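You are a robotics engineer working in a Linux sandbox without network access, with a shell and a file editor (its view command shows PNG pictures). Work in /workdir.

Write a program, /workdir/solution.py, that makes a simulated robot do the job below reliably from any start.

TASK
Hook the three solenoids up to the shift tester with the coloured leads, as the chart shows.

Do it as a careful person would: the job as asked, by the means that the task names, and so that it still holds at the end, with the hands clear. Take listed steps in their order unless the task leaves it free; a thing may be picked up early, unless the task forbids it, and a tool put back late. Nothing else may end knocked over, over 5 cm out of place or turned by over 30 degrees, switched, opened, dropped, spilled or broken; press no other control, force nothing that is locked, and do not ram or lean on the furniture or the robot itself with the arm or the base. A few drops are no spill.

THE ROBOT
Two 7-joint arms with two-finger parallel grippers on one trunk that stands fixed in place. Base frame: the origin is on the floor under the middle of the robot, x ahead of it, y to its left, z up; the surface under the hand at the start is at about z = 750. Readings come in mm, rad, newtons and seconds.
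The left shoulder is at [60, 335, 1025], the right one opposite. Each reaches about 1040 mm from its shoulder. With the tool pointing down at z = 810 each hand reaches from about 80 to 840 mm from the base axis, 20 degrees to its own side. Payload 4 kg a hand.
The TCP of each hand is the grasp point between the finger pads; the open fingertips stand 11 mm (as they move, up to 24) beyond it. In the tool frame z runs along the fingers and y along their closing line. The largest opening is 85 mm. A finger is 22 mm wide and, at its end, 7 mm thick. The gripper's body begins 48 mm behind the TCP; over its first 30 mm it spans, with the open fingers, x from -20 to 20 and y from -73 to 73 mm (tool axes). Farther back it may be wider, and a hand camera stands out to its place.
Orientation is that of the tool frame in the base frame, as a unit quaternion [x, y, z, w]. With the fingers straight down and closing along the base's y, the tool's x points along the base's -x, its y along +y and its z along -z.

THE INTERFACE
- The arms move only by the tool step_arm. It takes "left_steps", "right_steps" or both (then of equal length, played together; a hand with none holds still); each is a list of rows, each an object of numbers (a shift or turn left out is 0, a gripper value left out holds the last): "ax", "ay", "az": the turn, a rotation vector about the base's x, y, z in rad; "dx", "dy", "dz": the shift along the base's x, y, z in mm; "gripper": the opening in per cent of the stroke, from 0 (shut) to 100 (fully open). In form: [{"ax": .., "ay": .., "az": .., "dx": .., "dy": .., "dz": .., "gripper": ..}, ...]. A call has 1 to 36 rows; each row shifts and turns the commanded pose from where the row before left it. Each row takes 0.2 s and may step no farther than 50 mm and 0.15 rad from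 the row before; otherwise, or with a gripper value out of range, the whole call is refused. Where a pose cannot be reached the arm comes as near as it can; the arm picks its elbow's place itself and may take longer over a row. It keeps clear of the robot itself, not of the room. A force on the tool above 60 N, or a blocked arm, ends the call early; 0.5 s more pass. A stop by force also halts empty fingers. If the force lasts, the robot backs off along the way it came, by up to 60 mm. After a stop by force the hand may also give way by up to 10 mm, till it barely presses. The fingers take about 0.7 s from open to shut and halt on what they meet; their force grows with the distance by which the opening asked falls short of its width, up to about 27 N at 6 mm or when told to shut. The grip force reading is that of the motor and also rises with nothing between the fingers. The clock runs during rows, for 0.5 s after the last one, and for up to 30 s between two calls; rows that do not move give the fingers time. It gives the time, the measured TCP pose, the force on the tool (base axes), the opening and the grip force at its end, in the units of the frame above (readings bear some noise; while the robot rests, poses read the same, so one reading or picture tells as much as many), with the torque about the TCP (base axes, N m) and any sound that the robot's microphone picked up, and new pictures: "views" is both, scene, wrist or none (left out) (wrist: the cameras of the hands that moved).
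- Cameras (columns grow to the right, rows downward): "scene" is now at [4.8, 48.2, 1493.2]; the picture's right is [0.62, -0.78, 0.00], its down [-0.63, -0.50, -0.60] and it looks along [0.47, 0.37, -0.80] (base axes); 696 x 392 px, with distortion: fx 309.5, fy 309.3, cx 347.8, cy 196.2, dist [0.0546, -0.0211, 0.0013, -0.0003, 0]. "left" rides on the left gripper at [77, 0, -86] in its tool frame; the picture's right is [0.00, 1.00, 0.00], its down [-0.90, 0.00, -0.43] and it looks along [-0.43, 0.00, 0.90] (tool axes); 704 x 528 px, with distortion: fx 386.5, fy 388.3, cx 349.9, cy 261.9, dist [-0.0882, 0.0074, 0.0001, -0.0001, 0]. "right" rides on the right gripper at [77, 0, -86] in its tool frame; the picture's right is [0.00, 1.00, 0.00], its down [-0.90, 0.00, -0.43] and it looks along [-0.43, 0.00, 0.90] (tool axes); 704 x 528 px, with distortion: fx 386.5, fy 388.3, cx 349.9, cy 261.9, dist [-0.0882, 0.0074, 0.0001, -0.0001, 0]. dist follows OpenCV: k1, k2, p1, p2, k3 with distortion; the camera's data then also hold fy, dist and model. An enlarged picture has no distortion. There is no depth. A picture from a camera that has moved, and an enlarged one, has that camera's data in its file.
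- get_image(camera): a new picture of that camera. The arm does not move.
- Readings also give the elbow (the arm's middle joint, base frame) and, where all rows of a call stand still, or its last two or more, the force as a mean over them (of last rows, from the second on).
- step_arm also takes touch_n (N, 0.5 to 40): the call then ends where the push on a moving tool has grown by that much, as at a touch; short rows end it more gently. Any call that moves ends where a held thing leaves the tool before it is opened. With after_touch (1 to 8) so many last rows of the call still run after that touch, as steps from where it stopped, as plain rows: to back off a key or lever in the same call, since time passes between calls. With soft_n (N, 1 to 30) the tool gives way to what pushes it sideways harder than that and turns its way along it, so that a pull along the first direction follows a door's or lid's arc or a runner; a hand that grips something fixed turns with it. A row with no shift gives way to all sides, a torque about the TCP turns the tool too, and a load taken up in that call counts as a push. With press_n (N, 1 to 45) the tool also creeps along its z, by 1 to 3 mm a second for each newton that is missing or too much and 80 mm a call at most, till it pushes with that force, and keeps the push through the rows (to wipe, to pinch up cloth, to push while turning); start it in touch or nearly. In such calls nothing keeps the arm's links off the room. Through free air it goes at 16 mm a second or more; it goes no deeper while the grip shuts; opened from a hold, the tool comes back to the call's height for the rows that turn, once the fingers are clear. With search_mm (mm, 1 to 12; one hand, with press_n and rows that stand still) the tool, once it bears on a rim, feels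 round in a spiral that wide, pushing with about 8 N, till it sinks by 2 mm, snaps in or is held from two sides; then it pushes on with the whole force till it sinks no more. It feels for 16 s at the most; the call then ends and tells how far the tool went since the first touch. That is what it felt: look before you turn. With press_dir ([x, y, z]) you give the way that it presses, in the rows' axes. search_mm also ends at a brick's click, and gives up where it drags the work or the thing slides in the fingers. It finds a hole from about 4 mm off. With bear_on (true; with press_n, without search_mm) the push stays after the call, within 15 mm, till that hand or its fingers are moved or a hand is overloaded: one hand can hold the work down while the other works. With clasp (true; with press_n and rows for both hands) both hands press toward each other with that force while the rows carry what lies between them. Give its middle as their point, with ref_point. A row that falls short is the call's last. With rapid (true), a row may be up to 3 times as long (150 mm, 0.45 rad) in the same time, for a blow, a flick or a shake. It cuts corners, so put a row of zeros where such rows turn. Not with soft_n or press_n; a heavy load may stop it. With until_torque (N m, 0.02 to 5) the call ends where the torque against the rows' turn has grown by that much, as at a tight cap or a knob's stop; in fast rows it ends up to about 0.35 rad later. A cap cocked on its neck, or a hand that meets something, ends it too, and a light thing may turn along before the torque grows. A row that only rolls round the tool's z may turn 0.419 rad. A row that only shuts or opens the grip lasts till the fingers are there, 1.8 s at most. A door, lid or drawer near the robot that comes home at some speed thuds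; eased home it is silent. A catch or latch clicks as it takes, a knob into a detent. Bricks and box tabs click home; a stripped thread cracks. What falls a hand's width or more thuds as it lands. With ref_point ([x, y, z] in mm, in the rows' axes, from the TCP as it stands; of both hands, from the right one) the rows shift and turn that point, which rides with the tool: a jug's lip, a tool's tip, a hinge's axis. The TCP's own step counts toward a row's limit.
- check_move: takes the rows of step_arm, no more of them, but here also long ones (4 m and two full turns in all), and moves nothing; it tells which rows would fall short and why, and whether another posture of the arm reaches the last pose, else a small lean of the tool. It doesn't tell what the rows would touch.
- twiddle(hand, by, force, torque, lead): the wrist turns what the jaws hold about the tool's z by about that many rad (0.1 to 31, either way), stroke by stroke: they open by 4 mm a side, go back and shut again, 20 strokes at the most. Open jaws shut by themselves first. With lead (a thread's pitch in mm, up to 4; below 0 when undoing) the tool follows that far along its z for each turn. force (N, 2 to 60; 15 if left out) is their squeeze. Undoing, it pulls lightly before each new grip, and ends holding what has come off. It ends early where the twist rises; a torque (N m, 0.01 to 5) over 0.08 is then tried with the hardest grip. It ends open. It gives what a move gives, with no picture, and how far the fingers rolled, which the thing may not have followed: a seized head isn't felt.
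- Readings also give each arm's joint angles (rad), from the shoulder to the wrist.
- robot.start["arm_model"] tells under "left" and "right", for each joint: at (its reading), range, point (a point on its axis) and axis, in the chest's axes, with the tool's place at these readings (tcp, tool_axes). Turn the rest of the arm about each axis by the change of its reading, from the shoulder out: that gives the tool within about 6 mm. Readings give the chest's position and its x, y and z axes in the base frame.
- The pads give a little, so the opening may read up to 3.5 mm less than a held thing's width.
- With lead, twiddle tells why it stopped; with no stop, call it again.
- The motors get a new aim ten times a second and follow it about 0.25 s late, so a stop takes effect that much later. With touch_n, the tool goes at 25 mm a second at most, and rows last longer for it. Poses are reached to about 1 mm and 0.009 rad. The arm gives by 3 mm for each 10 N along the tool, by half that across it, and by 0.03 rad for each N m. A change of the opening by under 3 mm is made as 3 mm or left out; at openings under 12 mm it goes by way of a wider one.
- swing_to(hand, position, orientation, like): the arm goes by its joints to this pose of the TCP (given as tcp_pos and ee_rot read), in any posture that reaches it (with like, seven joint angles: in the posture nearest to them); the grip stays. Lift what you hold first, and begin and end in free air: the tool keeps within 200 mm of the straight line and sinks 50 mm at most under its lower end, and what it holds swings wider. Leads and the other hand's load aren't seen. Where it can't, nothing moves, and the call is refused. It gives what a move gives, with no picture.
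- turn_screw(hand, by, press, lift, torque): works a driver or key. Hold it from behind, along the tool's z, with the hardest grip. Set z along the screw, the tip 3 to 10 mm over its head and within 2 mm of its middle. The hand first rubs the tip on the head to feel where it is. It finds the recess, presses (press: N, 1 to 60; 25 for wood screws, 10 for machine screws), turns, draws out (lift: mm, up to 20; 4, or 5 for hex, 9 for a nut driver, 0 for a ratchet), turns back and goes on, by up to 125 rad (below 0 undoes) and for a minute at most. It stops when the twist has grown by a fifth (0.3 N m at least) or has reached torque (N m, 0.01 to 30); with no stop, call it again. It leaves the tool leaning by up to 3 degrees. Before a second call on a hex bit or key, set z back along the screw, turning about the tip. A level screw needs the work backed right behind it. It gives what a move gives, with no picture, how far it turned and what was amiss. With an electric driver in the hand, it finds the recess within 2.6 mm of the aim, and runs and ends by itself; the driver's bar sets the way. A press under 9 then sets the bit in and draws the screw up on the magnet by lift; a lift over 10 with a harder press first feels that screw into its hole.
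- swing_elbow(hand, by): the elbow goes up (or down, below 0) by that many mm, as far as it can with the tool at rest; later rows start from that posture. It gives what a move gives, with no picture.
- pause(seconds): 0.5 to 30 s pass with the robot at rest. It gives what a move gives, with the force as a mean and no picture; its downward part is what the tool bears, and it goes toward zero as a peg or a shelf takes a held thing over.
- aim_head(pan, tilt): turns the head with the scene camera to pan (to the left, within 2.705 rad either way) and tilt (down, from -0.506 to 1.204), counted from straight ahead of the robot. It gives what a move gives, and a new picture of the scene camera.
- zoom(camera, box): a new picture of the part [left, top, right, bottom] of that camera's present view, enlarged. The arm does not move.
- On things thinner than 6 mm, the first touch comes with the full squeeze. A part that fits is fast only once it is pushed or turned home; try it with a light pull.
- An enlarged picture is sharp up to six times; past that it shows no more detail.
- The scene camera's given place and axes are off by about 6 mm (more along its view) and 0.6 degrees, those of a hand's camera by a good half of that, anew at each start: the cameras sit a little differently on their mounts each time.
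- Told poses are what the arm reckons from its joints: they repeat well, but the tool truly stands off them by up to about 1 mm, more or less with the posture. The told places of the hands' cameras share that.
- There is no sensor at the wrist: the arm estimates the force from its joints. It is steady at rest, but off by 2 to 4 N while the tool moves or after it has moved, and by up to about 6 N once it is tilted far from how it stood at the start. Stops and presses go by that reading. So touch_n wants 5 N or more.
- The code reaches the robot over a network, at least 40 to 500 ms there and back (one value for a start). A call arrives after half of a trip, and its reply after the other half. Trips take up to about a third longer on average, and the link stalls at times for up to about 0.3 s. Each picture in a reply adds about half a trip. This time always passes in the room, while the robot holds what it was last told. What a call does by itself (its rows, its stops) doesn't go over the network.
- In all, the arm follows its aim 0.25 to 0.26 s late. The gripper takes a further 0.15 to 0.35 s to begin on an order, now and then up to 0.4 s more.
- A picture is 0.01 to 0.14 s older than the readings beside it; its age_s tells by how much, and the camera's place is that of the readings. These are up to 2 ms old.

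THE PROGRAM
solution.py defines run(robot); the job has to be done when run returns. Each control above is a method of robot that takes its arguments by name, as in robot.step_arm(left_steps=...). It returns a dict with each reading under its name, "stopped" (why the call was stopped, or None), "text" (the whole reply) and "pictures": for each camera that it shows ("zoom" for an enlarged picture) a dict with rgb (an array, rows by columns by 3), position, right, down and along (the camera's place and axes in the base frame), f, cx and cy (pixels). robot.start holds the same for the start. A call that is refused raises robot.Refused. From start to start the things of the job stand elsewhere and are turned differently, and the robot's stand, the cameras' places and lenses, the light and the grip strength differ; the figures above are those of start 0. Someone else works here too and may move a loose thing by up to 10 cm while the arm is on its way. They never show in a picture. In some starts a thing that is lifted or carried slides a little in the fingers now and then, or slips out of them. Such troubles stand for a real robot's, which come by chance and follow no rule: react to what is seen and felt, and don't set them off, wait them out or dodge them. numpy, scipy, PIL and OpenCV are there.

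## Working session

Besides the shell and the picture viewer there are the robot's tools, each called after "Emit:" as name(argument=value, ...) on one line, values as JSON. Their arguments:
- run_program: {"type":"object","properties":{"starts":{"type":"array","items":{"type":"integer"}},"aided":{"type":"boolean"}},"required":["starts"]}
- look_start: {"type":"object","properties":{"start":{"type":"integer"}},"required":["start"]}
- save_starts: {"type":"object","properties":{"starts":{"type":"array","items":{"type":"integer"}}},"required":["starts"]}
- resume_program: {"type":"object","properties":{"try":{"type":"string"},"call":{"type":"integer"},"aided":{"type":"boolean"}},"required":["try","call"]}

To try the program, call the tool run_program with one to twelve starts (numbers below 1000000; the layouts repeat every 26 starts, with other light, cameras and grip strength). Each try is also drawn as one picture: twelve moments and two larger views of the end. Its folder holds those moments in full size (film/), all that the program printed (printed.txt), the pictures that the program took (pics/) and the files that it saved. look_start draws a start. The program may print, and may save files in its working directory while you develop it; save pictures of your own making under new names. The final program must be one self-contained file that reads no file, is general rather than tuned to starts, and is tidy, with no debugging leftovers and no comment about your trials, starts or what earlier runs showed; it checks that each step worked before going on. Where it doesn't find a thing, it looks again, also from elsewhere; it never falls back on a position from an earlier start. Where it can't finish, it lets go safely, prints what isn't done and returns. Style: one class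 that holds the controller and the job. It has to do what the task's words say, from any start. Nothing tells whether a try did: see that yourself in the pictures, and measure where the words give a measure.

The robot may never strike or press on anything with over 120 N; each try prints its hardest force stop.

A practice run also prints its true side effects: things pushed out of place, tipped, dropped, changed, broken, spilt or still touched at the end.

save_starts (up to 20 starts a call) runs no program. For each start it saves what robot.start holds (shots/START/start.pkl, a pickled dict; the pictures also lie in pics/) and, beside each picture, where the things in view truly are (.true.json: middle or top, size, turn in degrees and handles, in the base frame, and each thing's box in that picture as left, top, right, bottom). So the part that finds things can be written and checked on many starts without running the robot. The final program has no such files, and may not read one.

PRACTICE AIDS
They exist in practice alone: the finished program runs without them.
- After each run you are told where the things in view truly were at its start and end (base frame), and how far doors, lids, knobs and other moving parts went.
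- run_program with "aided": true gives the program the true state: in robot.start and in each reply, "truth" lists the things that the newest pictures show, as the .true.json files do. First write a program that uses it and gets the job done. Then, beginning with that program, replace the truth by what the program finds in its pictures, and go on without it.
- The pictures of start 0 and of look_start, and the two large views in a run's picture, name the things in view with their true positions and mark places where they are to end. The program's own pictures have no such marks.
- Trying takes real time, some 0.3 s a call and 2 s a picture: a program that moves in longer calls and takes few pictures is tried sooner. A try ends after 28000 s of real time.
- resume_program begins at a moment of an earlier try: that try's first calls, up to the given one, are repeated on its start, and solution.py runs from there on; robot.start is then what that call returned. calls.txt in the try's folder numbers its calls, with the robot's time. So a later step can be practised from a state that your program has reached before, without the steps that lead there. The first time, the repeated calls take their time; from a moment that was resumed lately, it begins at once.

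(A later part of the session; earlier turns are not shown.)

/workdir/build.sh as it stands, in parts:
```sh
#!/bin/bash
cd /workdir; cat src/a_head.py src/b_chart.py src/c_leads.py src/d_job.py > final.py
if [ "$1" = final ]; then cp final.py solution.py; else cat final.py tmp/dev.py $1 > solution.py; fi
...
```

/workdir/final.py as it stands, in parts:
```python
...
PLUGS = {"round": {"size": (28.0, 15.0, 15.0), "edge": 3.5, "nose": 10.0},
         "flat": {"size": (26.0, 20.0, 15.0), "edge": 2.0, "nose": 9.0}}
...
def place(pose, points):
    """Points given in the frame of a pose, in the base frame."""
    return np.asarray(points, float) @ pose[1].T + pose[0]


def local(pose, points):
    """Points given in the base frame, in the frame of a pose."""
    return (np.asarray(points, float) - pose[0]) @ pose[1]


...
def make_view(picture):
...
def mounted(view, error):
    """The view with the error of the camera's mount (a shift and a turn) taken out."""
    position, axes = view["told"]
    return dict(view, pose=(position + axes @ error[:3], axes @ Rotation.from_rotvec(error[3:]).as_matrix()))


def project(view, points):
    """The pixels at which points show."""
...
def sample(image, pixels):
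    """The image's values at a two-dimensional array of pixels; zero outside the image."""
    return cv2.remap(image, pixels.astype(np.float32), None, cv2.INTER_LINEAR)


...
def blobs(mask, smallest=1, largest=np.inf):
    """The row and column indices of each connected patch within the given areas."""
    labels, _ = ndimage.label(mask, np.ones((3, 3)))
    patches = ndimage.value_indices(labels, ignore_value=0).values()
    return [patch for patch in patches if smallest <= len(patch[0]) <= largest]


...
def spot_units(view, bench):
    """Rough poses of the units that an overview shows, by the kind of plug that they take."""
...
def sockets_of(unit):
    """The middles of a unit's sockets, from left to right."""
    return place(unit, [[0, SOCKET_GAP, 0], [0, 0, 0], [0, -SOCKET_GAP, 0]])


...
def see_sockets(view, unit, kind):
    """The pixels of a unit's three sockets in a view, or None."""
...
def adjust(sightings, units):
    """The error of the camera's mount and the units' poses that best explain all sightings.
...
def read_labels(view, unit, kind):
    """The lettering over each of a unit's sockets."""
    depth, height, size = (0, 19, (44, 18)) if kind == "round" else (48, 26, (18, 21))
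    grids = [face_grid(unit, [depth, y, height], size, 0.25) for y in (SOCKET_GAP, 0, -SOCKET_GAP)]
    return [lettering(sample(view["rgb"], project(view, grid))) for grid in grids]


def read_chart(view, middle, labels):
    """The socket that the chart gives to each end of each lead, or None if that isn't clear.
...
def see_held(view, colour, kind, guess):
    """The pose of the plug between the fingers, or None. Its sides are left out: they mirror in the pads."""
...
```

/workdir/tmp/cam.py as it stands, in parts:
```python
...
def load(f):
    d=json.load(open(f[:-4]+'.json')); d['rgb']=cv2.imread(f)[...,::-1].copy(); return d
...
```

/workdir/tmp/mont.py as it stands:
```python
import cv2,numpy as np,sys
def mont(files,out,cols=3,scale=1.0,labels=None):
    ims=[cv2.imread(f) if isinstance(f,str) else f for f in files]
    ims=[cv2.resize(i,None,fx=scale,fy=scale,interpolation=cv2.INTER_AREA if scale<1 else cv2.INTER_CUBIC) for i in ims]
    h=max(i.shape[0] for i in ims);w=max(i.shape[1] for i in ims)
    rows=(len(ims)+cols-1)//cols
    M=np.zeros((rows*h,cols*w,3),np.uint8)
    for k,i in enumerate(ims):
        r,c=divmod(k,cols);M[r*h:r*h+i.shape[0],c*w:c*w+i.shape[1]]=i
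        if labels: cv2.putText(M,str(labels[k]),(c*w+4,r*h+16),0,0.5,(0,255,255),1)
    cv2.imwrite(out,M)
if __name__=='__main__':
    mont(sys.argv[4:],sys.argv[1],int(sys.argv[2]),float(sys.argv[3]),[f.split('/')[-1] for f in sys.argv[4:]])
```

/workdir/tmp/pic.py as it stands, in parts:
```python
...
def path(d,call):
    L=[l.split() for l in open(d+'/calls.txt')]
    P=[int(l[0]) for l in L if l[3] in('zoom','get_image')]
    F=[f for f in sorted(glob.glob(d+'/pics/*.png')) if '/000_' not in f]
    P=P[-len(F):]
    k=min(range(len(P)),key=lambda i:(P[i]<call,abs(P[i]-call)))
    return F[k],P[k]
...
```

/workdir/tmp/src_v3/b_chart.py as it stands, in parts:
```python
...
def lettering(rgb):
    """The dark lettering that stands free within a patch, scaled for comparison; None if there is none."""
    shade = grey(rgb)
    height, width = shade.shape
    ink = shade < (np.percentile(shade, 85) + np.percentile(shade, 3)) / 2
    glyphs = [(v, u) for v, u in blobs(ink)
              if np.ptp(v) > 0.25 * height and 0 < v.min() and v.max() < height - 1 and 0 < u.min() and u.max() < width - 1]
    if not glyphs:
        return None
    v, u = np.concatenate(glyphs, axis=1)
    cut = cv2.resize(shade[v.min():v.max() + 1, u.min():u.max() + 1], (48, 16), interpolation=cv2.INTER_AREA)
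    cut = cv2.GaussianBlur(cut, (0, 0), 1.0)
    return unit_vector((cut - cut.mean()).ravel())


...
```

```bash
cd /workdir && python3 tmp/sum.py runs/016_start*
```

```text
runs/016_start0 grip 26.8 end 859s All three leads are hooked up as the chart shows.
 adj 0.32) wiring True
  c22 48s: v3/6 shif rF(652,313,-1.4)
  c37 84s: v3/6 plug bF(534,170,-1.5)hi MISS#7328N IN 16N
  c93 160s: v3/5 skip bR(575,591,0.4)c8 plug yF(574,175,-1.3) IN 15N
  c135 221s: v3/4 skip bR(575,591,0.4)c8 plug yR(600,577,1.1)hi TAKEFAIL#151 FAIL
  c151 248s: v3/4 skip bR(576,591,0.4)c9 plug yR(600,577,1.1)hi TAKEFAIL#167 FAIL
  c167 275s: v3/4 skip bR(576,592,0.4)c8 skip rF(568,305,-1.2)c9 plug rR(542,728,1.8) IN 14N
  c209 342s: v7/2 UNSEEN skip bR(554,595,0.7)c9 nudg bR(554,595,0.7) UNSEEN=no shif bR(554,595,0.7)
  c237 403s: v7/2 plug bR(523,560,0.5)hi [-2.7,0.5,4.0 -0.09 e0.04] IN 14N
  c283 476s: v7/1 nudg yR(599,572,1.0)
  c305 520s: v3/2 skip rF(569,298,-1.4)c9 plug yR(570,576,1.1) IN 14N
  c346 578s: v3/1 nudg rF(564,301,-1.2 roll-1.6) UNSEEN=no shif rF(564,301,-1.2 roll-1.6)
  c364 615s: v3/1 shif rF(546,340,-1.1 roll-1.6)
  c380 648s: v7/0 shif rF(?)
  c404 697s: v4/1 UNSEEN skip rF(506,410,-0.8)c8 nudg rF(506,410,-0.8) UNSEEN=no shif rF(506,410,-0.8)
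  c426 739s: v7/0 shif rF(?)
  c450 793s: v3/1 plug rF(514,569,-0.8) IN 16N check T T T T T T
runs/016_start17 grip 35.3 end 545s All three leads are hooked up as the chart shows.
 adj 0.21) wiring True
  c22 50s: v3/6 shif bF(688,144,-1.3)
  c37 91s: v3/6 shif rF(744,47,-1.4)
  c53 132s: v3/6 shif rR(676,470,1.7)
  c69 174s: v3/6 plug bF(628,251,-0.8) IN 16N
  c107 233s: v3/5 plug rF(660,78,-0.9) IN 15N
  c145 296s: v3/4 plug rR(615,471,0.7) IN 15N
  c183 354s: v3/3 plug bR(578,592,1.3) [0.8,0.4,-2.0 -0.16 e0.03] IN 15N
  c221 418s: v3/2 plug yF(525,177,-1.2) IN 15N
  c258 476s: v3/1 plug yR(459,484,1.9) IN 16N check T T T T T T
runs/016_start27 grip  end 60s Not done: the chart could not be read; nothing is hooked up
 adj 0.22) wiring False
runs/016_start28 grip 41.9 end 482s All three leads are hooked up as the chart shows.
 adj 0.30) wiring True
  c22 48s: v3/6 shif rF(608,148,-1.6)
  c37 85s: v3/6 shif rR(647,586,0.8)
  c53 121s: v3/6 plug rF(550,244,-1.4)hi IN 14N
  c91 181s: v3/5 plug rR(599,559,1.1) IN 13N
  c130 239s: v3/4 plug bF(551,114,-1.3) IN 16N
  c168 298s: v3/3 plug bR(415,576,1.9) IN 14N
  c208 362s: v3/2 plug yF(459,239,-1.7) IN 14N
  c245 419s: v3/1 plug yR(487,513,1.6) IN 15N check T T T T T T
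runs/016_start29 grip 42.5 end 452s All three leads are hooked up as the chart shows.
 adj 0.31) wiring True
  c22 48s: v3/6 shif bR(687,590,1.3)
  c37 82s: v3/6 plug bF(583,233,-1.8) IN 16N
  c76 140s: v3/5 nudg bR(675,590,1.0)
  c90 167s: v3/5 plug bR(660,589,1.1) IN 15N
  c129 230s: v3/4 plug yF(513,80,-1.7) IN 15N
  c166 287s: v3/3 plug yR(535,494,1.4)hi IN 15N
  c203 340s: v3/2 plug rF(522,245,-2.2) [-1.6,-0.2,1.6 0.10 e0.03] IN 16N
  c240 394s: v3/1 plug rR(592,574,1.5) IN 15N check T T T T T T
runs/016_start30 grip 29.8 end 777s Not done: not plugged in: the yellow lead's round plug
 adj 0.31) wiring True
  c22 48s: v3/6 shif bR(606,452,1.6)
  c37 84s: v3/6 plug bF(603,67,-0.8) IN 15N
  c76 145s: v3/5 plug bR(564,416,0.7)hi [0.8,-0.3,1.2 0.12 e0.04] IN 16N
  c115 197s: v3/4 plug rF(556,191,-1.7) IN 16N
  c153 251s: v3/3 plug rR(542,576,1.5)hi IN 15N
  c191 305s: v3/2 plug yF(505,249,-1.7) IN 17N
  c229 359s: v3/1 plug yR(565,530,1.4) [1.7,-0.3,-0.6 -0.01 e0.15] NOHOLD FAIL
  c256 409s: v3/1 plug yR(563,530,1.3) [-0.3,-0.1,1.7 0.12 e0.14] NOHOLD FAIL
  c283 461s: v3/1 nudg yR(562,526,1.2)
  c297 486s: v3/1 plug yR(544,520,1.2) [0.2,-0.3,-0.2 0.04 e0.15] NOHOLD FAIL
  c322 535s: v3/1 plug yR(544,521,1.2) [1.4,-0.4,0.2 0.03 e0.16] NOHOLD FAIL
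  c347 583s: v3/1 shif yR(544,520,1.2)=no nudg yR(544,520,1.2)
  c361 610s: v3/1 plug yR(548,515,1.1) [0.1,-0.1,0.6 0.04 e0.14] NOHOLD FAIL
  c386 657s: v3/1 plug yR(548,516,1.1) [24.0,-0.1,-23.9 0.29 e0.89] NOHOLD FAIL
  c411 704s: v3/1 nudg yR(548,515,1.1)
  c425 730s: v3/1 plug yR(549,506,0.9) [0.4,-0.1,-0.1 0.03 e0.15] NOHOLD FAIL
runs/016_start5 grip 31.3 end 669s All three leads are hooked up as the chart shows.
 adj 0.77) wiring True
  c22 52s: v3/6 shif rF(608,199,-1.7)
  c37 95s: v3/6 shif bR(620,450,1.0)
  c53 140s: v3/6 nudg bR(614,438,1.1)
  c67 173s: v3/6 plug bF(469,36,-1.8) IN 16N
  c104 245s: v3/5 shif bR(622,507,0.8)
  c120 283s: v3/5 plug bR(556,494,0.5) IN 16N
  c158 349s: v3/4 skip rF(503,220,-1.8)c24 skip yF(478,234,-1.5)c9 skip rR(453,629,1.7)c10 skip yR(439,656,1.6)c7 nudg rR(453,629,1.7)
  c178 393s: v3/4 skip rF(503,219,-1.8)c27 skip yF(478,234,-1.5)c10 plug rR(473,625,1.6) IN 15N
  c218 469s: v3/3 plug rF(508,201,-1.4) IN 16N
  c255 532s: v3/2 plug yF(478,234,-1.5) IN 16N
  c293 597s: v3/1 plug yR(444,501,1.8) IN 16N check T T T T T T
runs/016_start8 grip 29.4 end 539s All three leads are hooked up as the chart shows.
 adj 0.35) wiring True
  c22 48s: v3/6 shif rF(681,218,-1.5)
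  c37 82s: v7/5 plug rF(578,221,-1.7) [-2.2,-0.5,3.6 0.24 e0.05] FAIL
  c71 152s: v3/6 plug bF(591,265,-1.5)hi IN 15N
  c108 208s: v3/5 shif bR(691,593,1.1)
  c124 247s: v3/5 plug bR(593,520,0.8) IN 14N
  c161 306s: v3/4 plug rF(576,196,-2.0) IN 17N
  c199 363s: v3/3 plug rR(630,567,1.3) IN 14N
  c238 419s: v3/2 plug yF(456,203,-1.7) IN 15N
  c276 477s: v3/1 plug yR(503,499,1.7) IN 14N check T T T T T T
```

```bash
cd /workdir && cat runs/016_start27/log.txt | cut -c1-220 | tail -40; ls runs/016_start27/pics; cat tmp/pic.py tmp/common.py
```

```text
      T blue round-pin plug [607.0, 650.0, 757.0] -7.0 90 
      T blue flat connector [555.0, 232.0, 757.0] 173.0 90
  < read_chart None 
  #23 51s p[616.6, 335.7, 1090.8] F[1.3, -2.0, -0.7] w85.1/0.0 
  #24 zoom 
      T red round-pin plug [650.0, 683.0, 757.0] -7.0 90 
      T red flat connector [602.0, 265.0, 757.0] 173.0 90 
      T yellow round-pin plug [461.0, 635.0, 757.0] 5.0 90 
      T yellow flat connector [494.0, 215.0, 757.0] -175.0 90 
      T blue round-pin plug [607.0, 650.0, 757.0] -7.0 90 
      T blue flat connector [555.0, 232.0, 757.0] 173.0 90
  < read_chart None 
  #25 53s p[616.0, 495.8, 1090.7] F[1.4, -2.5, 0.1] w85.1/0.1 
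  #26 zoom 
      T red round-pin plug [650.0, 683.0, 757.0] -7.0 90 
      T red flat connector [602.0, 265.0, 757.0] 173.0 90 
      T yellow round-pin plug [461.0, 635.0, 757.0] 5.0 90 
      T yellow flat connector [494.0, 215.0, 757.0] -175.0 90 
      T blue round-pin plug [607.0, 650.0, 757.0] -7.0 90 
      T blue flat connector [555.0, 232.0, 757.0] 173.0 90
  < read_chart None 
  #27 56s p[571.6, 234.4, 1113.6] F[1.1, -2.0, 1.3] w85.1/0.1 
  #28 zoom 
      T red round-pin plug [650.0, 683.0, 757.0] -7.0 90 
      T red flat connector [602.0, 265.0, 757.0] 173.0 90 
      T yellow round-pin plug [461.0, 635.0, 757.0] 5.0 90 
      T yellow flat connector [494.0, 215.0, 757.0] -175.0 90 
      T blue round-pin plug [607.0, 650.0, 757.0] -7.0 90 
      T blue flat connector [555.0, 232.0, 757.0] 173.0 90
  < read_chart None 
  #29 60s p[571.7, 595.0, 1113.2] F[1.1, -1.0, -0.5] w85.1/0.1 
  #30 zoom 
      T red round-pin plug [650.0, 683.0, 757.0] -7.0 90 
      T red flat connector [602.0, 265.0, 757.0] 173.0 90 
      T yellow round-pin plug [461.0, 635.0, 757.0] 5.0 90 
      T yellow flat connector [494.0, 215.0, 757.0] -175.0 90 
      T blue round-pin plug [607.0, 650.0, 757.0] -7.0 90 
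      T blue flat connector [555.0, 232.0, 757.0] 173.0 90
  < read_chart None 
< find_wiring False 
000_left.json
000_left.png
000_right.json
000_right.png
000_scene.json
000_scene.png
005_left.json
005_left.png
007_zoom.json
007_zoom.png
010_zoom.json
010_zoom.png
012_zoom.json
012_zoom.png
015_zoom.json
015_zoom.png
017_zoom.json
017_zoom.png
020_zoom.json
020_zoom.png
022_zoom.json
022_zoom.png
025_zoom.json
025_zoom.png
027_zoom.json
027_zoom.png
030_zoom.json
030_zoom.png
032_zoom.json
032_zoom.png
035_zoom.json
035_zoom.png
037_zoom.json
037_zoom.png
# pic.py cols scale run:call ...   (picture taken by that call)
import sys,cv2,glob,re
sys.path.insert(0,'/workdir/tmp')
from mont import mont
def path(d,call):
    L=[l.split() for l in open(d+'/calls.txt')]
    P=[int(l[0]) for l in L if l[3] in('zoom','get_image')]
    F=[f for f in sorted(glob.glob(d+'/pics/*.png')) if '/000_' not in f]
    P=P[-len(F):]
    k=min(range(len(P)),key=lambda i:(P[i]<call,abs(P[i]-call)))
    return F[k],P[k]
if __name__=='__main__':
    fs=[path('runs/'+a.split(':')[0],int(a.split(':')[1])) for a in sys.argv[3:]]
    print(fs)
    mont([cv2.imread(f)[::-1,::-1].copy() for f,_ in fs],'/workdir/tmp/v.png',int(sys.argv[1]),float(sys.argv[2]),[f.split('/')[1][4:]+f' #{c}' for f,c in fs])
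import sys,glob,pickle,os,json; sys.path.insert(0,'/workdir/tmp'); sys.path.insert(0,'/workdir')
import numpy as np,cv2
from cam import load
import final as S
from mont import mont
np.set_printoptions(precision=2,suppress=True,linewidth=170)
def files(d): return [f for f in sorted(glob.glob(f'{d}/pics/*.png')) if '000_' not in f]
def draw_body(view,pose,kind,im=None,col=(255,255,255)):
    from scipy.spatial import ConvexHull
    e=S.PLUGS[kind]['edge']; h=np.array(S.PLUGS[kind]['size'])/2-e
    g=np.random.default_rng(0).normal(size=(600,3)); g/=np.linalg.norm(g,axis=1,keepdims=True)
    P=(S.corners([(-a,a) for a in h])[:,None]+e*g).reshape(-1,3)
    px=S.project(view,S.place(pose,P)); hull=px[ConvexHull(px).vertices]
    if im is None: im=view['rgb'][...,::-1].copy()
    cv2.polylines(im,[np.round(hull*16).astype(np.int32)],True,col,1,cv2.LINE_AA,4)
    return im
```

```bash
cd /workdir && python3 tmp/pic.py 2 1.0 016_start27:8 016_start27:14 016_start27:22 016_start27:24
```

```text
[('runs/016_start27/pics/010_zoom.png', 8), ('runs/016_start27/pics/017_zoom.png', 14), ('runs/016_start27/pics/027_zoom.png', 22), ('runs/016_start27/pics/030_zoom.png', 24)]
```

View /workdir/tmp/v.png

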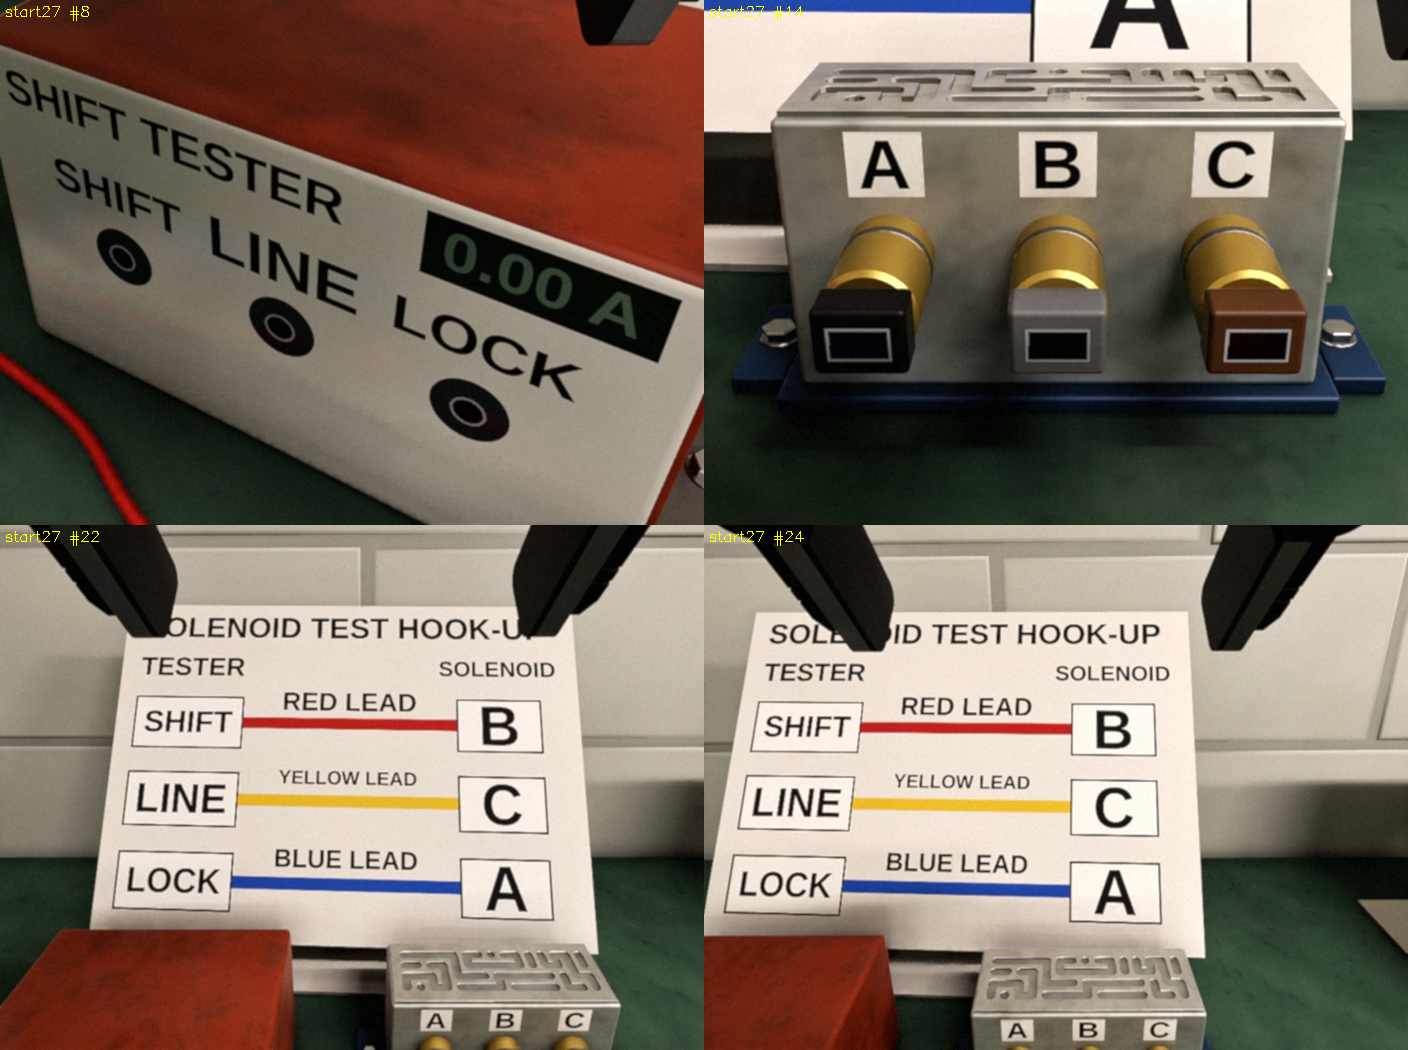

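```bash
cd /workdir && grep -n "adjust" runs/016_start27/log.txt | cut -c1-400; cat tmp/cam.py; cat > tmp/t10.py <<'E'
from common import *
from pic import path
import re
d='runs/'+sys.argv[1]
def V(call):
    f,_=path(d,call); return S.make_view(load(f))
rough=S.spot_units(V(4),750)
sight={k:[] for k in rough}
calls=iter(range(6,22,2))
for k,u in rough.items():
    for i in range(4):
        v=V(next(calls)); p=S.see_sockets(v,u,k)
        print(k,p is not None)
        if p is not None: sight[k].append((k,v,p))
mount,units,mis=S.adjust(sum(sight.values(),[]),rough)
labels={k:S.read_labels(S.mounted(sight[k][0][1],mount),units[k],k) for k in units}
print({k:[x is not None for x in l] for k,l in labels.items()})
P=[]
_l=S.lettering
def L(rgb): P.append(rgb[...,::-1].copy()); r=_l(rgb); print(r is not None,end=' '); return r
S.lettering=L
labels={k:S.read_labels(S.mounted(sight[k][0][1],mount),units[k],k) for k in units}
behind = np.mean([S.place(unit, [215, -15, 105]) for unit in units.values()], axis=0)
print(S.read_chart(S.mounted(V(22),mount),behind,labels))
mont([cv2.resize(p,(300,150)) for p in P],'tmp/v.png',3,1.0,[str(i) for i in range(len(P))])
E
python3 tmp/t10.py 016_start27; head -30 runs/016_start27/calls.txt
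```

```text
70:  < adjust ([-2.98  1.44  3.31 -0.   -0.    0.  ], {round:<[659.9, 545.2, 797.9] ypr[0.001, 0.0, 0.0]>, flat:<[659.3, 315.1, 798.1] ypr[0.0, 0.0, 0.0]>}, 0.22) 
import numpy as np,cv2,json
def load(f):
    d=json.load(open(f[:-4]+'.json')); d['rgb']=cv2.imread(f)[...,::-1].copy(); return d
class Cam:
    def __init__(s,d):
        if isinstance(d,str): d=load(d)
        s.d=d; s.p=np.array(d['position'],float); R=np.array([d['right'],d['down'],d['along']],float).T
        u,_,v=np.linalg.svd(R); s.R=u@v
        s.K=np.array([[d['f'],0,d['cx']],[0,d.get('fy',d['f']),d['cy']],[0,0,1.]]); s.dist=np.array(d.get('dist',[0]*5),float); s.rgb=d['rgb']
    def proj(s,P):
        P=np.asarray(P,float); Q=(P.reshape(-1,3)-s.p)@s.R
        return cv2.projectPoints(Q,np.zeros(3),np.zeros(3),s.K,s.dist)[0].reshape(P.shape[:-1]+(2,))
    def ray(s,uv):
        n=cv2.undistortPoints(np.asarray(uv,float).reshape(-1,1,2),s.K,s.dist).reshape(-1,2)
        r=np.c_[n,np.ones(len(n))]@s.R.T; return r/np.linalg.norm(r,axis=1,keepdims=True)
    def ortho(s,o,u,v,w,h,res):
        a,b=np.meshgrid((np.arange(int(w/res))+.5)*res-w/2,(np.arange(int(h/res))+.5)*res-h/2)
        P=np.array(o)+a[...,None]*np.array(u)+b[...,None]*np.array(v)
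        Q=(P-s.p)@s.R; x=Q[...,0]/Q[...,2]; y=Q[...,1]/Q[...,2]; r=x*x+y*y; k=1+s.dist[0]*r+s.dist[1]*r*r
        return cv2.remap(s.rgb,(x*k*s.K[0,0]+s.K[0,2]).astype('f4'),(y*k*s.K[1,1]+s.K[1,2]).astype('f4'),cv2.INTER_CUBIC)
def tri(obs):
    A=np.zeros((3,3));b=np.zeros(3)
    for c,uv in obs:
        r=c.ray(uv)[0]; M=np.eye(3)-np.outer(r,r); A+=M;b+=M@c.p
    X=np.linalg.solve(A,b); return X.round(1),[np.round(c.proj(X)-uv,1) for c,uv in obs]
def grid(im,res,step=5):
    im=im.copy();h,w=im.shape[:2]
    for k in range(-60,61):
        x=int(round(w/2+k*step/res-.5));y=int(round(h/2+k*step/res-.5))
        if 0<=x<w: im[::4,x]=(0,255,255) if k else (255,0,255); cv2.putText(im,str(k*step),(x+1,10),0,0.3,(0,255,255),1)
        if 0<=y<h: im[y,::4]=(0,255,255) if k else (255,0,255); cv2.putText(im,str(k*step),(1,y-1),0,0.3,(0,255,255),1)
    return im
round True
round True
round True
round True
flat True
flat True
flat True
flat True
{'round': [True, True, True], 'flat': [True, True, True]}
True True True True True True True True True True True True None
1 3.7 s step_arm
2 13.9 s swing_to
3 15.4 s step_arm
4 15.6 s get_image
5 18.4 s step_arm
6 18.6 s zoom
7 21.5 s step_arm
8 21.7 s zoom
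9 25.8 s step_arm
10 25.9 s zoom
11 28.9 s step_arm
12 29.1 s zoom
13 32.8 s step_arm
14 33.0 s zoom
15 36.2 s step_arm
16 36.4 s zoom
17 40.6 s step_arm
18 40.8 s zoom
19 44.2 s step_arm
20 44.4 s zoom
21 48.4 s step_arm
22 48.5 s zoom
23 50.6 s step_arm
24 50.8 s zoom
25 53.0 s step_arm
26 53.2 s zoom
27 56.1 s step_arm
28 56.3 s zoom
29 60.1 s step_arm
30 60.3 s zoom
```

View /workdir/tmp/v.png

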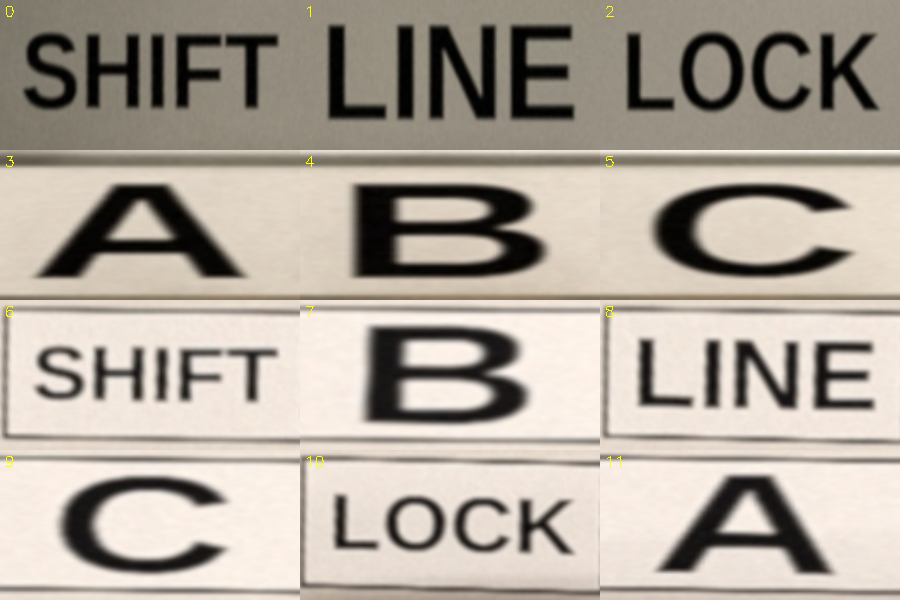

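```bash
cd /workdir && python3 - <<'E'
import re
p='src/b_chart.py'; s=open(p).read()
old=s[s.index('    glyphs = [(v, u) for v, u in blobs(ink)'):s.index('    cut = cv2.resize')]
new='''    stroke = cv2.distanceTransform(ink.astype(np.uint8), cv2.DIST_L2, 5)
    glyphs = [(v, u) for v, u in blobs(ink) if np.ptp(v) > 0.25 * height
              and 0 < v.min() and v.max() < height - 1 and 0 < u.min() and u.max() < width - 1]
    if not glyphs:
        return None
    boldest = max(stroke[glyph].max() for glyph in glyphs)
    v, u = np.concatenate([glyph for glyph in glyphs if stroke[glyph].max() > 0.55 * boldest], axis=1)
'''
s=s.replace(old,new).replace('The dark lettering that stands free','The bold lettering that stands free')
open(p,'w').write(s)
E
./build.sh; cat > tmp/t10.py <<'E'
from common import *
from pic import path
import re
for d in sys.argv[1:]:
  try:
    def V(call):
        f,_=path(d,call); return S.make_view(load(f))
    rough=S.spot_units(V(4),750)
    sight={k:[] for k in rough}
    calls=iter(range(6,22,2))
    for k,u in rough.items():
        for i in range(4):
            v=V(next(calls)); p=S.see_sockets(v,u,k)
            if p is not None: sight[k].append((k,v,p))
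    mount,units,mis=S.adjust(sum(sight.values(),[]),rough)
    labels={k:S.read_labels(S.mounted(sight[k][0][1],mount),units[k],k) for k in units}
    behind = np.mean([S.place(unit, [215, -15, 105]) for unit in units.values()], axis=0)
    _l=S.lettering
    for call,aside in zip((22,24,26,28,30),(0,-80,80,-180,180)) if 'start27' in d else [(22,0)]:
        N=[]
        def L(rgb): r=_l(rgb); N.append(r); return r
        S.lettering=L
        w=S.read_chart(S.mounted(V(call),mount),behind+[0,aside,0],labels)
        S.lettering=_l
        out=''
        for i,k in enumerate(('round','flat')):
            try:
                K=np.array(N[i::2])@np.array(labels[k]).T; K.sort(axis=1); out+=f' {k} best {K[:,2]} second {K[:,1].max():.2f}'
            except Exception as e: out+=' none'
        print(d,[len(s) for s in sight.values()],round(mis,2),w and list(w.values()),out,flush=True)
  except Exception as e: print(d,'ERR',e)
E
python3 tmp/t10.py runs/016_start* runs/014_start*
```

```text
runs/016_start0 [4, 4] 0.32 [0, 1, 2, 1, 2, 0]  round best [0.98 0.95 0.98] second 0.32 flat best [0.96 1.   0.99] second 0.59
runs/016_start17 [4, 4] 0.21 [0, 1, 2, 1, 2, 0]  round best [0.95 0.96 0.97] second 0.32 flat best [0.98 1.   1.  ] second 0.60
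runs/016_start27 [4, 4] 0.22 [0, 1, 2, 1, 2, 0]  round best [0.96 0.97 0.93] second 0.32 flat best [0.98 0.98 0.98] second 0.62
runs/016_start27 [4, 4] 0.22 [0, 1, 2, 1, 2, 0]  round best [0.96 0.97 0.95] second 0.33 flat best [0.98 0.99 0.99] second 0.61
runs/016_start27 [4, 4] 0.22 [0, 1, 2, 1, 2, 0]  round best [0.95 0.97 0.91] second 0.33 flat best [0.98 0.99 0.98] second 0.60
runs/016_start27 [4, 4] 0.22 None  none flat best [0.99 0.99 0.99] second 0.58
runs/016_start27 [4, 4] 0.22 None  round best [0.96 0.97 0.95] second 0.32 none
runs/016_start28 [4, 4] 0.3 [0, 1, 2, 1, 2, 0]  round best [0.95 0.94 0.94] second 0.27 flat best [0.98 0.99 1.  ] second 0.59
runs/016_start29 [4, 4] 0.31 [0, 1, 2, 1, 2, 0]  round best [0.97 0.98 0.97] second 0.30 flat best [0.93 0.99 0.99] second 0.57
runs/016_start30 [4, 4] 0.31 [0, 1, 2, 1, 2, 0]  round best [0.97 0.98 0.95] second 0.32 flat best [0.97 0.99 0.98] second 0.61
runs/016_start5 [4, 4] 0.77 [0, 1, 2, 1, 2, 0]  round best [0.96 0.98 0.99] second 0.36 flat best [0.98 0.99 0.99] second 0.57
runs/016_start8 [4, 4] 0.35 [0, 1, 2, 1, 2, 0]  round best [0.97 0.96 0.96] second 0.34 flat best [0.98 1.   0.97] second 0.58
runs/014_start0 [4, 4] 0.48 [0, 1, 2, 1, 2, 0]  round best [0.96 0.95 0.98] second 0.33 flat best [0.98 0.99 0.99] second 0.58
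runs/014_start11 [4, 4] 0.29 [0, 1, 2, 1, 2, 0]  round best [0.91 0.92 0.98] second 0.31 flat best [0.99 1.   1.  ] second 0.57
runs/014_start15 [4, 4] 0.27 [0, 1, 2, 1, 2, 0]  round best [0.97 0.97 0.98] second 0.35 flat best [0.98 1.   0.99] second 0.57
runs/014_start17 [4, 4] 0.26 [0, 1, 2, 1, 2, 0]  round best [0.93 0.96 0.98] second 0.31 flat best [0.99 0.99 0.99] second 0.60
runs/014_start20 [4, 4] 0.26 [0, 1, 2, 1, 2, 0]  round best [0.94 0.97 0.99] second 0.31 flat best [0.97 0.99 0.99] second 0.58
runs/014_start22 [4, 4] 0.26 [0, 1, 2, 1, 2, 0]  round best [0.97 0.99 0.99] second 0.32 flat best [0.98 0.99 1.  ] second 0.59
runs/014_start5 [4, 4] 0.72 [0, 1, 2, 1, 2, 0]  round best [0.97 0.99 0.98] second 0.37 flat best [0.98 0.98 1.  ] second 0.57
runs/014_start8 [4, 4] 0.28 [0, 1, 2, 1, 2, 0]  round best [0.95 0.97 0.94] second 0.36 flat best [0.97 0.99 0.99] second 0.60
```

```bash
cd /workdir && grep -n -B3 -A3 "see_held None" runs/016_start30/log.txt | grep -E "zoom|fit" | head -20; grep -n -B12 "see_held None" runs/016_start30/log.txt | grep -E "zoom" 
```

```text
523-        fit <[1.7, -0.3, -0.6] ypr[0.0, -0.015, -0.0]> 0.152
579-        fit <[-0.3, -0.1, 1.7] ypr[0.0, 0.115, -0.0]> 0.14
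661-        fit <[0.2, -0.3, -0.2] ypr[-0.0, 0.035, -0.0]> 0.148
715-        fit <[1.4, -0.4, 0.2] ypr[0.0, 0.025, 0.0]> 0.157
798-        fit <[0.1, -0.1, 0.6] ypr[-0.0, 0.04, 0.0]> 0.143
852-        fit <[24.0, -0.1, -23.9] ypr[0.0, 0.295, -0.0]> 0.886
933-        fit <[0.4, -0.1, -0.1] ypr[-0.0, 0.025, -0.0]> 0.15
516-      #249 zoom 
572-      #276 zoom 
654-      #316 zoom 
708-      #341 zoom 
791-      #380 zoom 
845-      #405 zoom 
926-      #444 zoom 
```

```bash
cd /workdir && python3 tmp/pic.py 3 0.66 016_start30:249 016_start30:276 016_start30:316 016_start30:405 016_start30:211 016_start30:173; sed -n 505,528p runs/016_start30/log.txt | cut -c1-200
```

```text
[('runs/016_start30/pics/285_zoom.png', 249), ('runs/016_start30/pics/315_zoom.png', 276), ('runs/016_start30/pics/358_zoom.png', 316), ('runs/016_start30/pics/452_zoom.png', 405), ('runs/016_start30/pics/245_zoom.png', 211), ('runs/016_start30/pics/203_zoom.png', 173)]
      #240 377s p[563.1, 522.7, 840.8] F[0.3, 1.1, 0.2] w25.5/0.1 
      #241 380s p[564.1, 523.6, 786.6] F[0.5, 1.2, 1.0] w25.5/0.0 
      #242 382s p[563.2, 523.1, 776.2] F[0.2, 2.2, 0.5] w25.5/0.1 
      #243 383s p[563.2, 523.2, 776.3] F[0.4, 2.2, 0.8] w14.8/30.5 
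    < take True 
    #244 386s p[563.7, 523.2, 838.9] F[0.7, 1.8, 0.0] w14.8/29.5 
    #245 387s p[558.7, 522.7, 839.5] F[1.4, 0.9, -0.1] w14.8/30.0 
    #246 391s p[559.4, 445.2, 839.0] F[-0.4, 1.1, 0.1] w15.2/29.4 
    #247 393s p[584.2, 444.6, 838.3] F[-0.1, 1.6, 0.5] w15.2/30.5 
    #248 395s p[584.4, 445.1, 817.4] F[-0.5, 0.9, 0.7] w15.2/29.5 
    > take_aim (yellow, round) <[-1.6, 0.0, 21.0] ypr[3.142, -0.26, 3.142]> 
      #249 zoom 
      T red round-pin plug [646.0, 490.0, 798.0] -90.0 90 
      T red flat connector [645.0, 215.0, 798.0] -91.0 90 
      T yellow round-pin plug [592.0, 445.0, 799.0] -90.0 90 
      T yellow flat connector [645.0, 170.0, 798.0] -91.0 90 
      T blue round-pin plug [646.0, 400.0, 798.0] -91.0 90 
      T blue flat connector [645.0, 260.0, 798.0] -89.0 90
        fit <[1.7, -0.3, -0.6] ypr[0.0, -0.015, -0.0]> 0.152
      < see_held None 
    < take_aim (None, None) 
    #250 396s p[584.4, 444.7, 816.3] F[0.2, 0.8, 1.2] w15.2/30.0 
    #251 398s p[584.5, 444.5, 839.3] F[-0.8, 1.4, 1.3] w15.2/30.2 
    #252 400s p[559.2, 445.4, 839.0] F[-0.1, 1.0, 0.6] w15.2/29.6 
```

View /workdir/tmp/v.png

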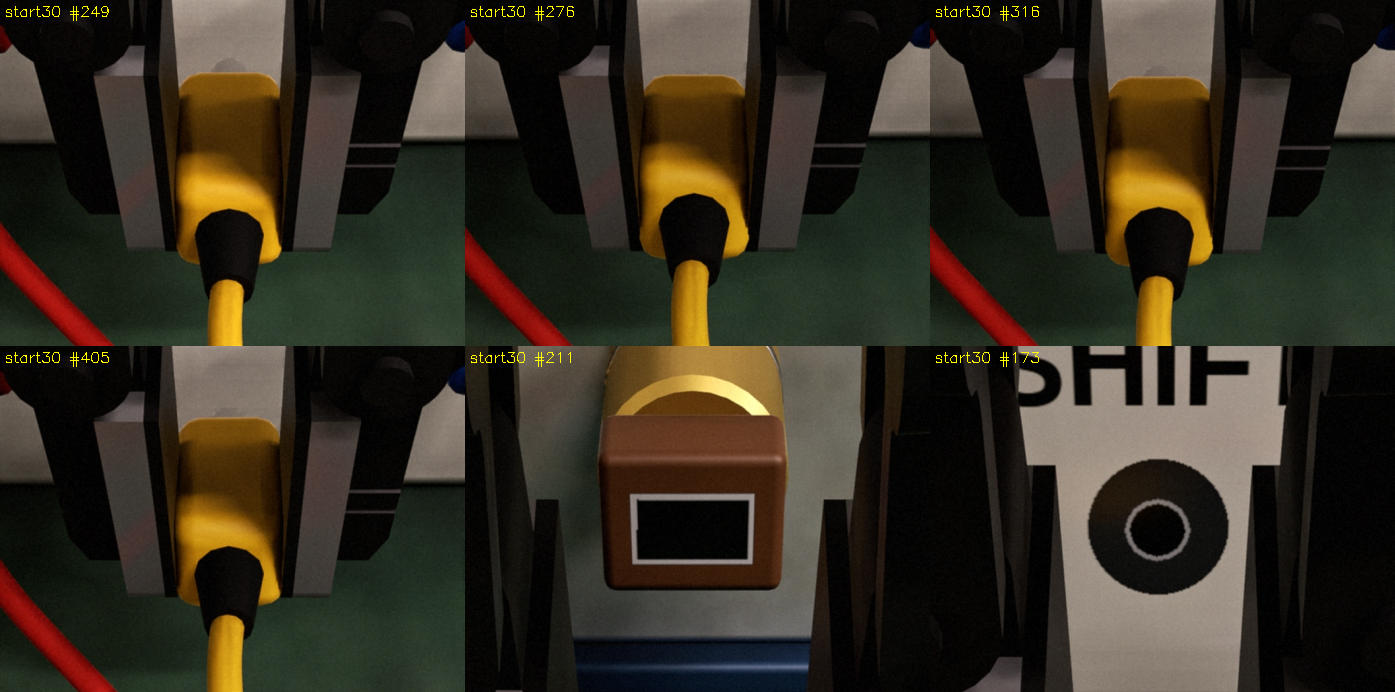

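```bash
cd /workdir && cat > tmp/held.py <<'E'
from common import *
from pic import path
import re
def cases(d):
    st=pickle.load(open(sorted(glob.glob(d+'/state_*.pkl'))[0],'rb'))
    L=open(d+'/log.txt').read().split('\n'); out=[]
    for i,l in enumerate(L):
        m=re.match(r'\s*> take_aim \((\w+), (\w+)\)',l)
        if m:
            c,k=m[1],m[2]; call=int(re.match(r'\s*#(\d+)',L[i+1])[1])
            T=[x for x in L[i+2:i+9] if x.strip().startswith(f'T {c} {k}')]
            u=st['units'][k]; sock=(S.sockets_of(u)[st['wiring'][c,k]],u[1])
            tx=float(re.search(r'\[([-\d.]+)',T[0])[1]) if T else None
            so=S.STANDOFF if '016' <= d.split('/')[1][:3] else None
            if so is None:
                if tx is None: continue
                so=min((28,30,32,34,36,38,40,44),key=lambda s:abs(sock[0][0]-s-S.PLUGS[k]['size'][0]/2-S.PLUGS[k]['nose']-tx))
            guess=(S.place(sock,[-so-S.PLUGS[k]['size'][0]/2-S.PLUGS[k]['nose'],0,0]),sock[1])
            f,_=path(d,call)
            out.append((f'{d[5:]}#{call}',S.mounted(S.make_view(load(f)),st['mount']),c,k,guess))
    return out
if __name__=='__main__':
    C=sum([cases(d) for d in sys.argv[1:]],[])
    pickle.dump(C,open('tmp/held.pkl','wb')); print(len(C))
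E
python3 tmp/held.py runs/016_start{0,5,8,17,28,29,30} runs/014_start*; cat > tmp/t11.py <<'E'
from common import *
C=pickle.load(open('tmp/held.pkl','rb'))
_fp=S.fit_plug; last={}
def fp(camera,body,relief,kind,near,choices,spread):
    r=_fp(camera,body,relief,kind,near,choices,spread); last.update(r=r,body=body,relief=relief,camera=camera); return r
S.fit_plug=fp
_gp=S.grazing_planes; M=[]
def gp(camera,grid,mask,margin): M.append((grid,mask)); return _gp(camera,grid,mask,margin)
S.grazing_planes=gp
R=[]
for n,v,c,k,g in C:
    M.clear(); last.clear(); S.see_held(v,c,k,g)
    if not last: print(n,'none'); continue
    im=S.sample(v['rgb'],S.project(v,M[0][0]))[...,::-1].copy(); im=cv2.resize(im,None,fx=1,fy=1)
    im=(255*(im/255.)**.6).astype(np.uint8)
    for (grid,m),col in zip(M,[(255,255,255),(0,255,0)]):
        cs,_=cv2.findContours(m.astype(np.uint8),cv2.RETR_LIST,cv2.CHAIN_APPROX_NONE); cv2.drawContours(im,cs,-1,col,1)
    p=last['r'][0]; h=len(im)//2; w=int(h*.5); 
    R.append((last['r'][1],n,c,k,S.local(g,p[0]),cv2.resize(im[::-1,::-1][int(h*.3):int(h*1.7),h-w:h+w],(280,392))))
R.sort(key=lambda r:-r[0])
print(np.array([r[0] for r in R]))
sel=R[:15] if len(sys.argv)<2 else [r for r in R if any(a in r[1] for a in sys.argv[1:])]
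mont([r[-1] for r in sel],'tmp/v.png',5,1.0,[f'{r[1][2:]} {r[0]:.2f}' for r in sel])
E
python3 tmp/t11.py
```

```text
95
[0.19 0.18 0.16 0.15 0.15 0.15 0.15 0.15 0.14 0.14 0.12 0.05 0.05 0.05 0.04 0.04 0.04 0.04 0.04 0.04 0.04 0.04 0.04 0.04 0.04 0.04 0.04 0.04 0.04 0.04 0.04 0.04 0.04
 0.04 0.03 0.03 0.03 0.03 0.03 0.03 0.03 0.03 0.03 0.03 0.03 0.03 0.03 0.03 0.03 0.03 0.03 0.03 0.03 0.03 0.03 0.03 0.03 0.03 0.03 0.03 0.03 0.03 0.03 0.03 0.03 0.03
 0.03 0.03 0.03 0.03 0.03 0.03 0.03 0.03 0.03 0.03 0.03 0.03 0.03 0.03 0.03 0.03 0.03 0.03 0.03 0.03 0.03 0.02 0.02 0.02 0.02 0.02 0.02 0.02 0.02]
```

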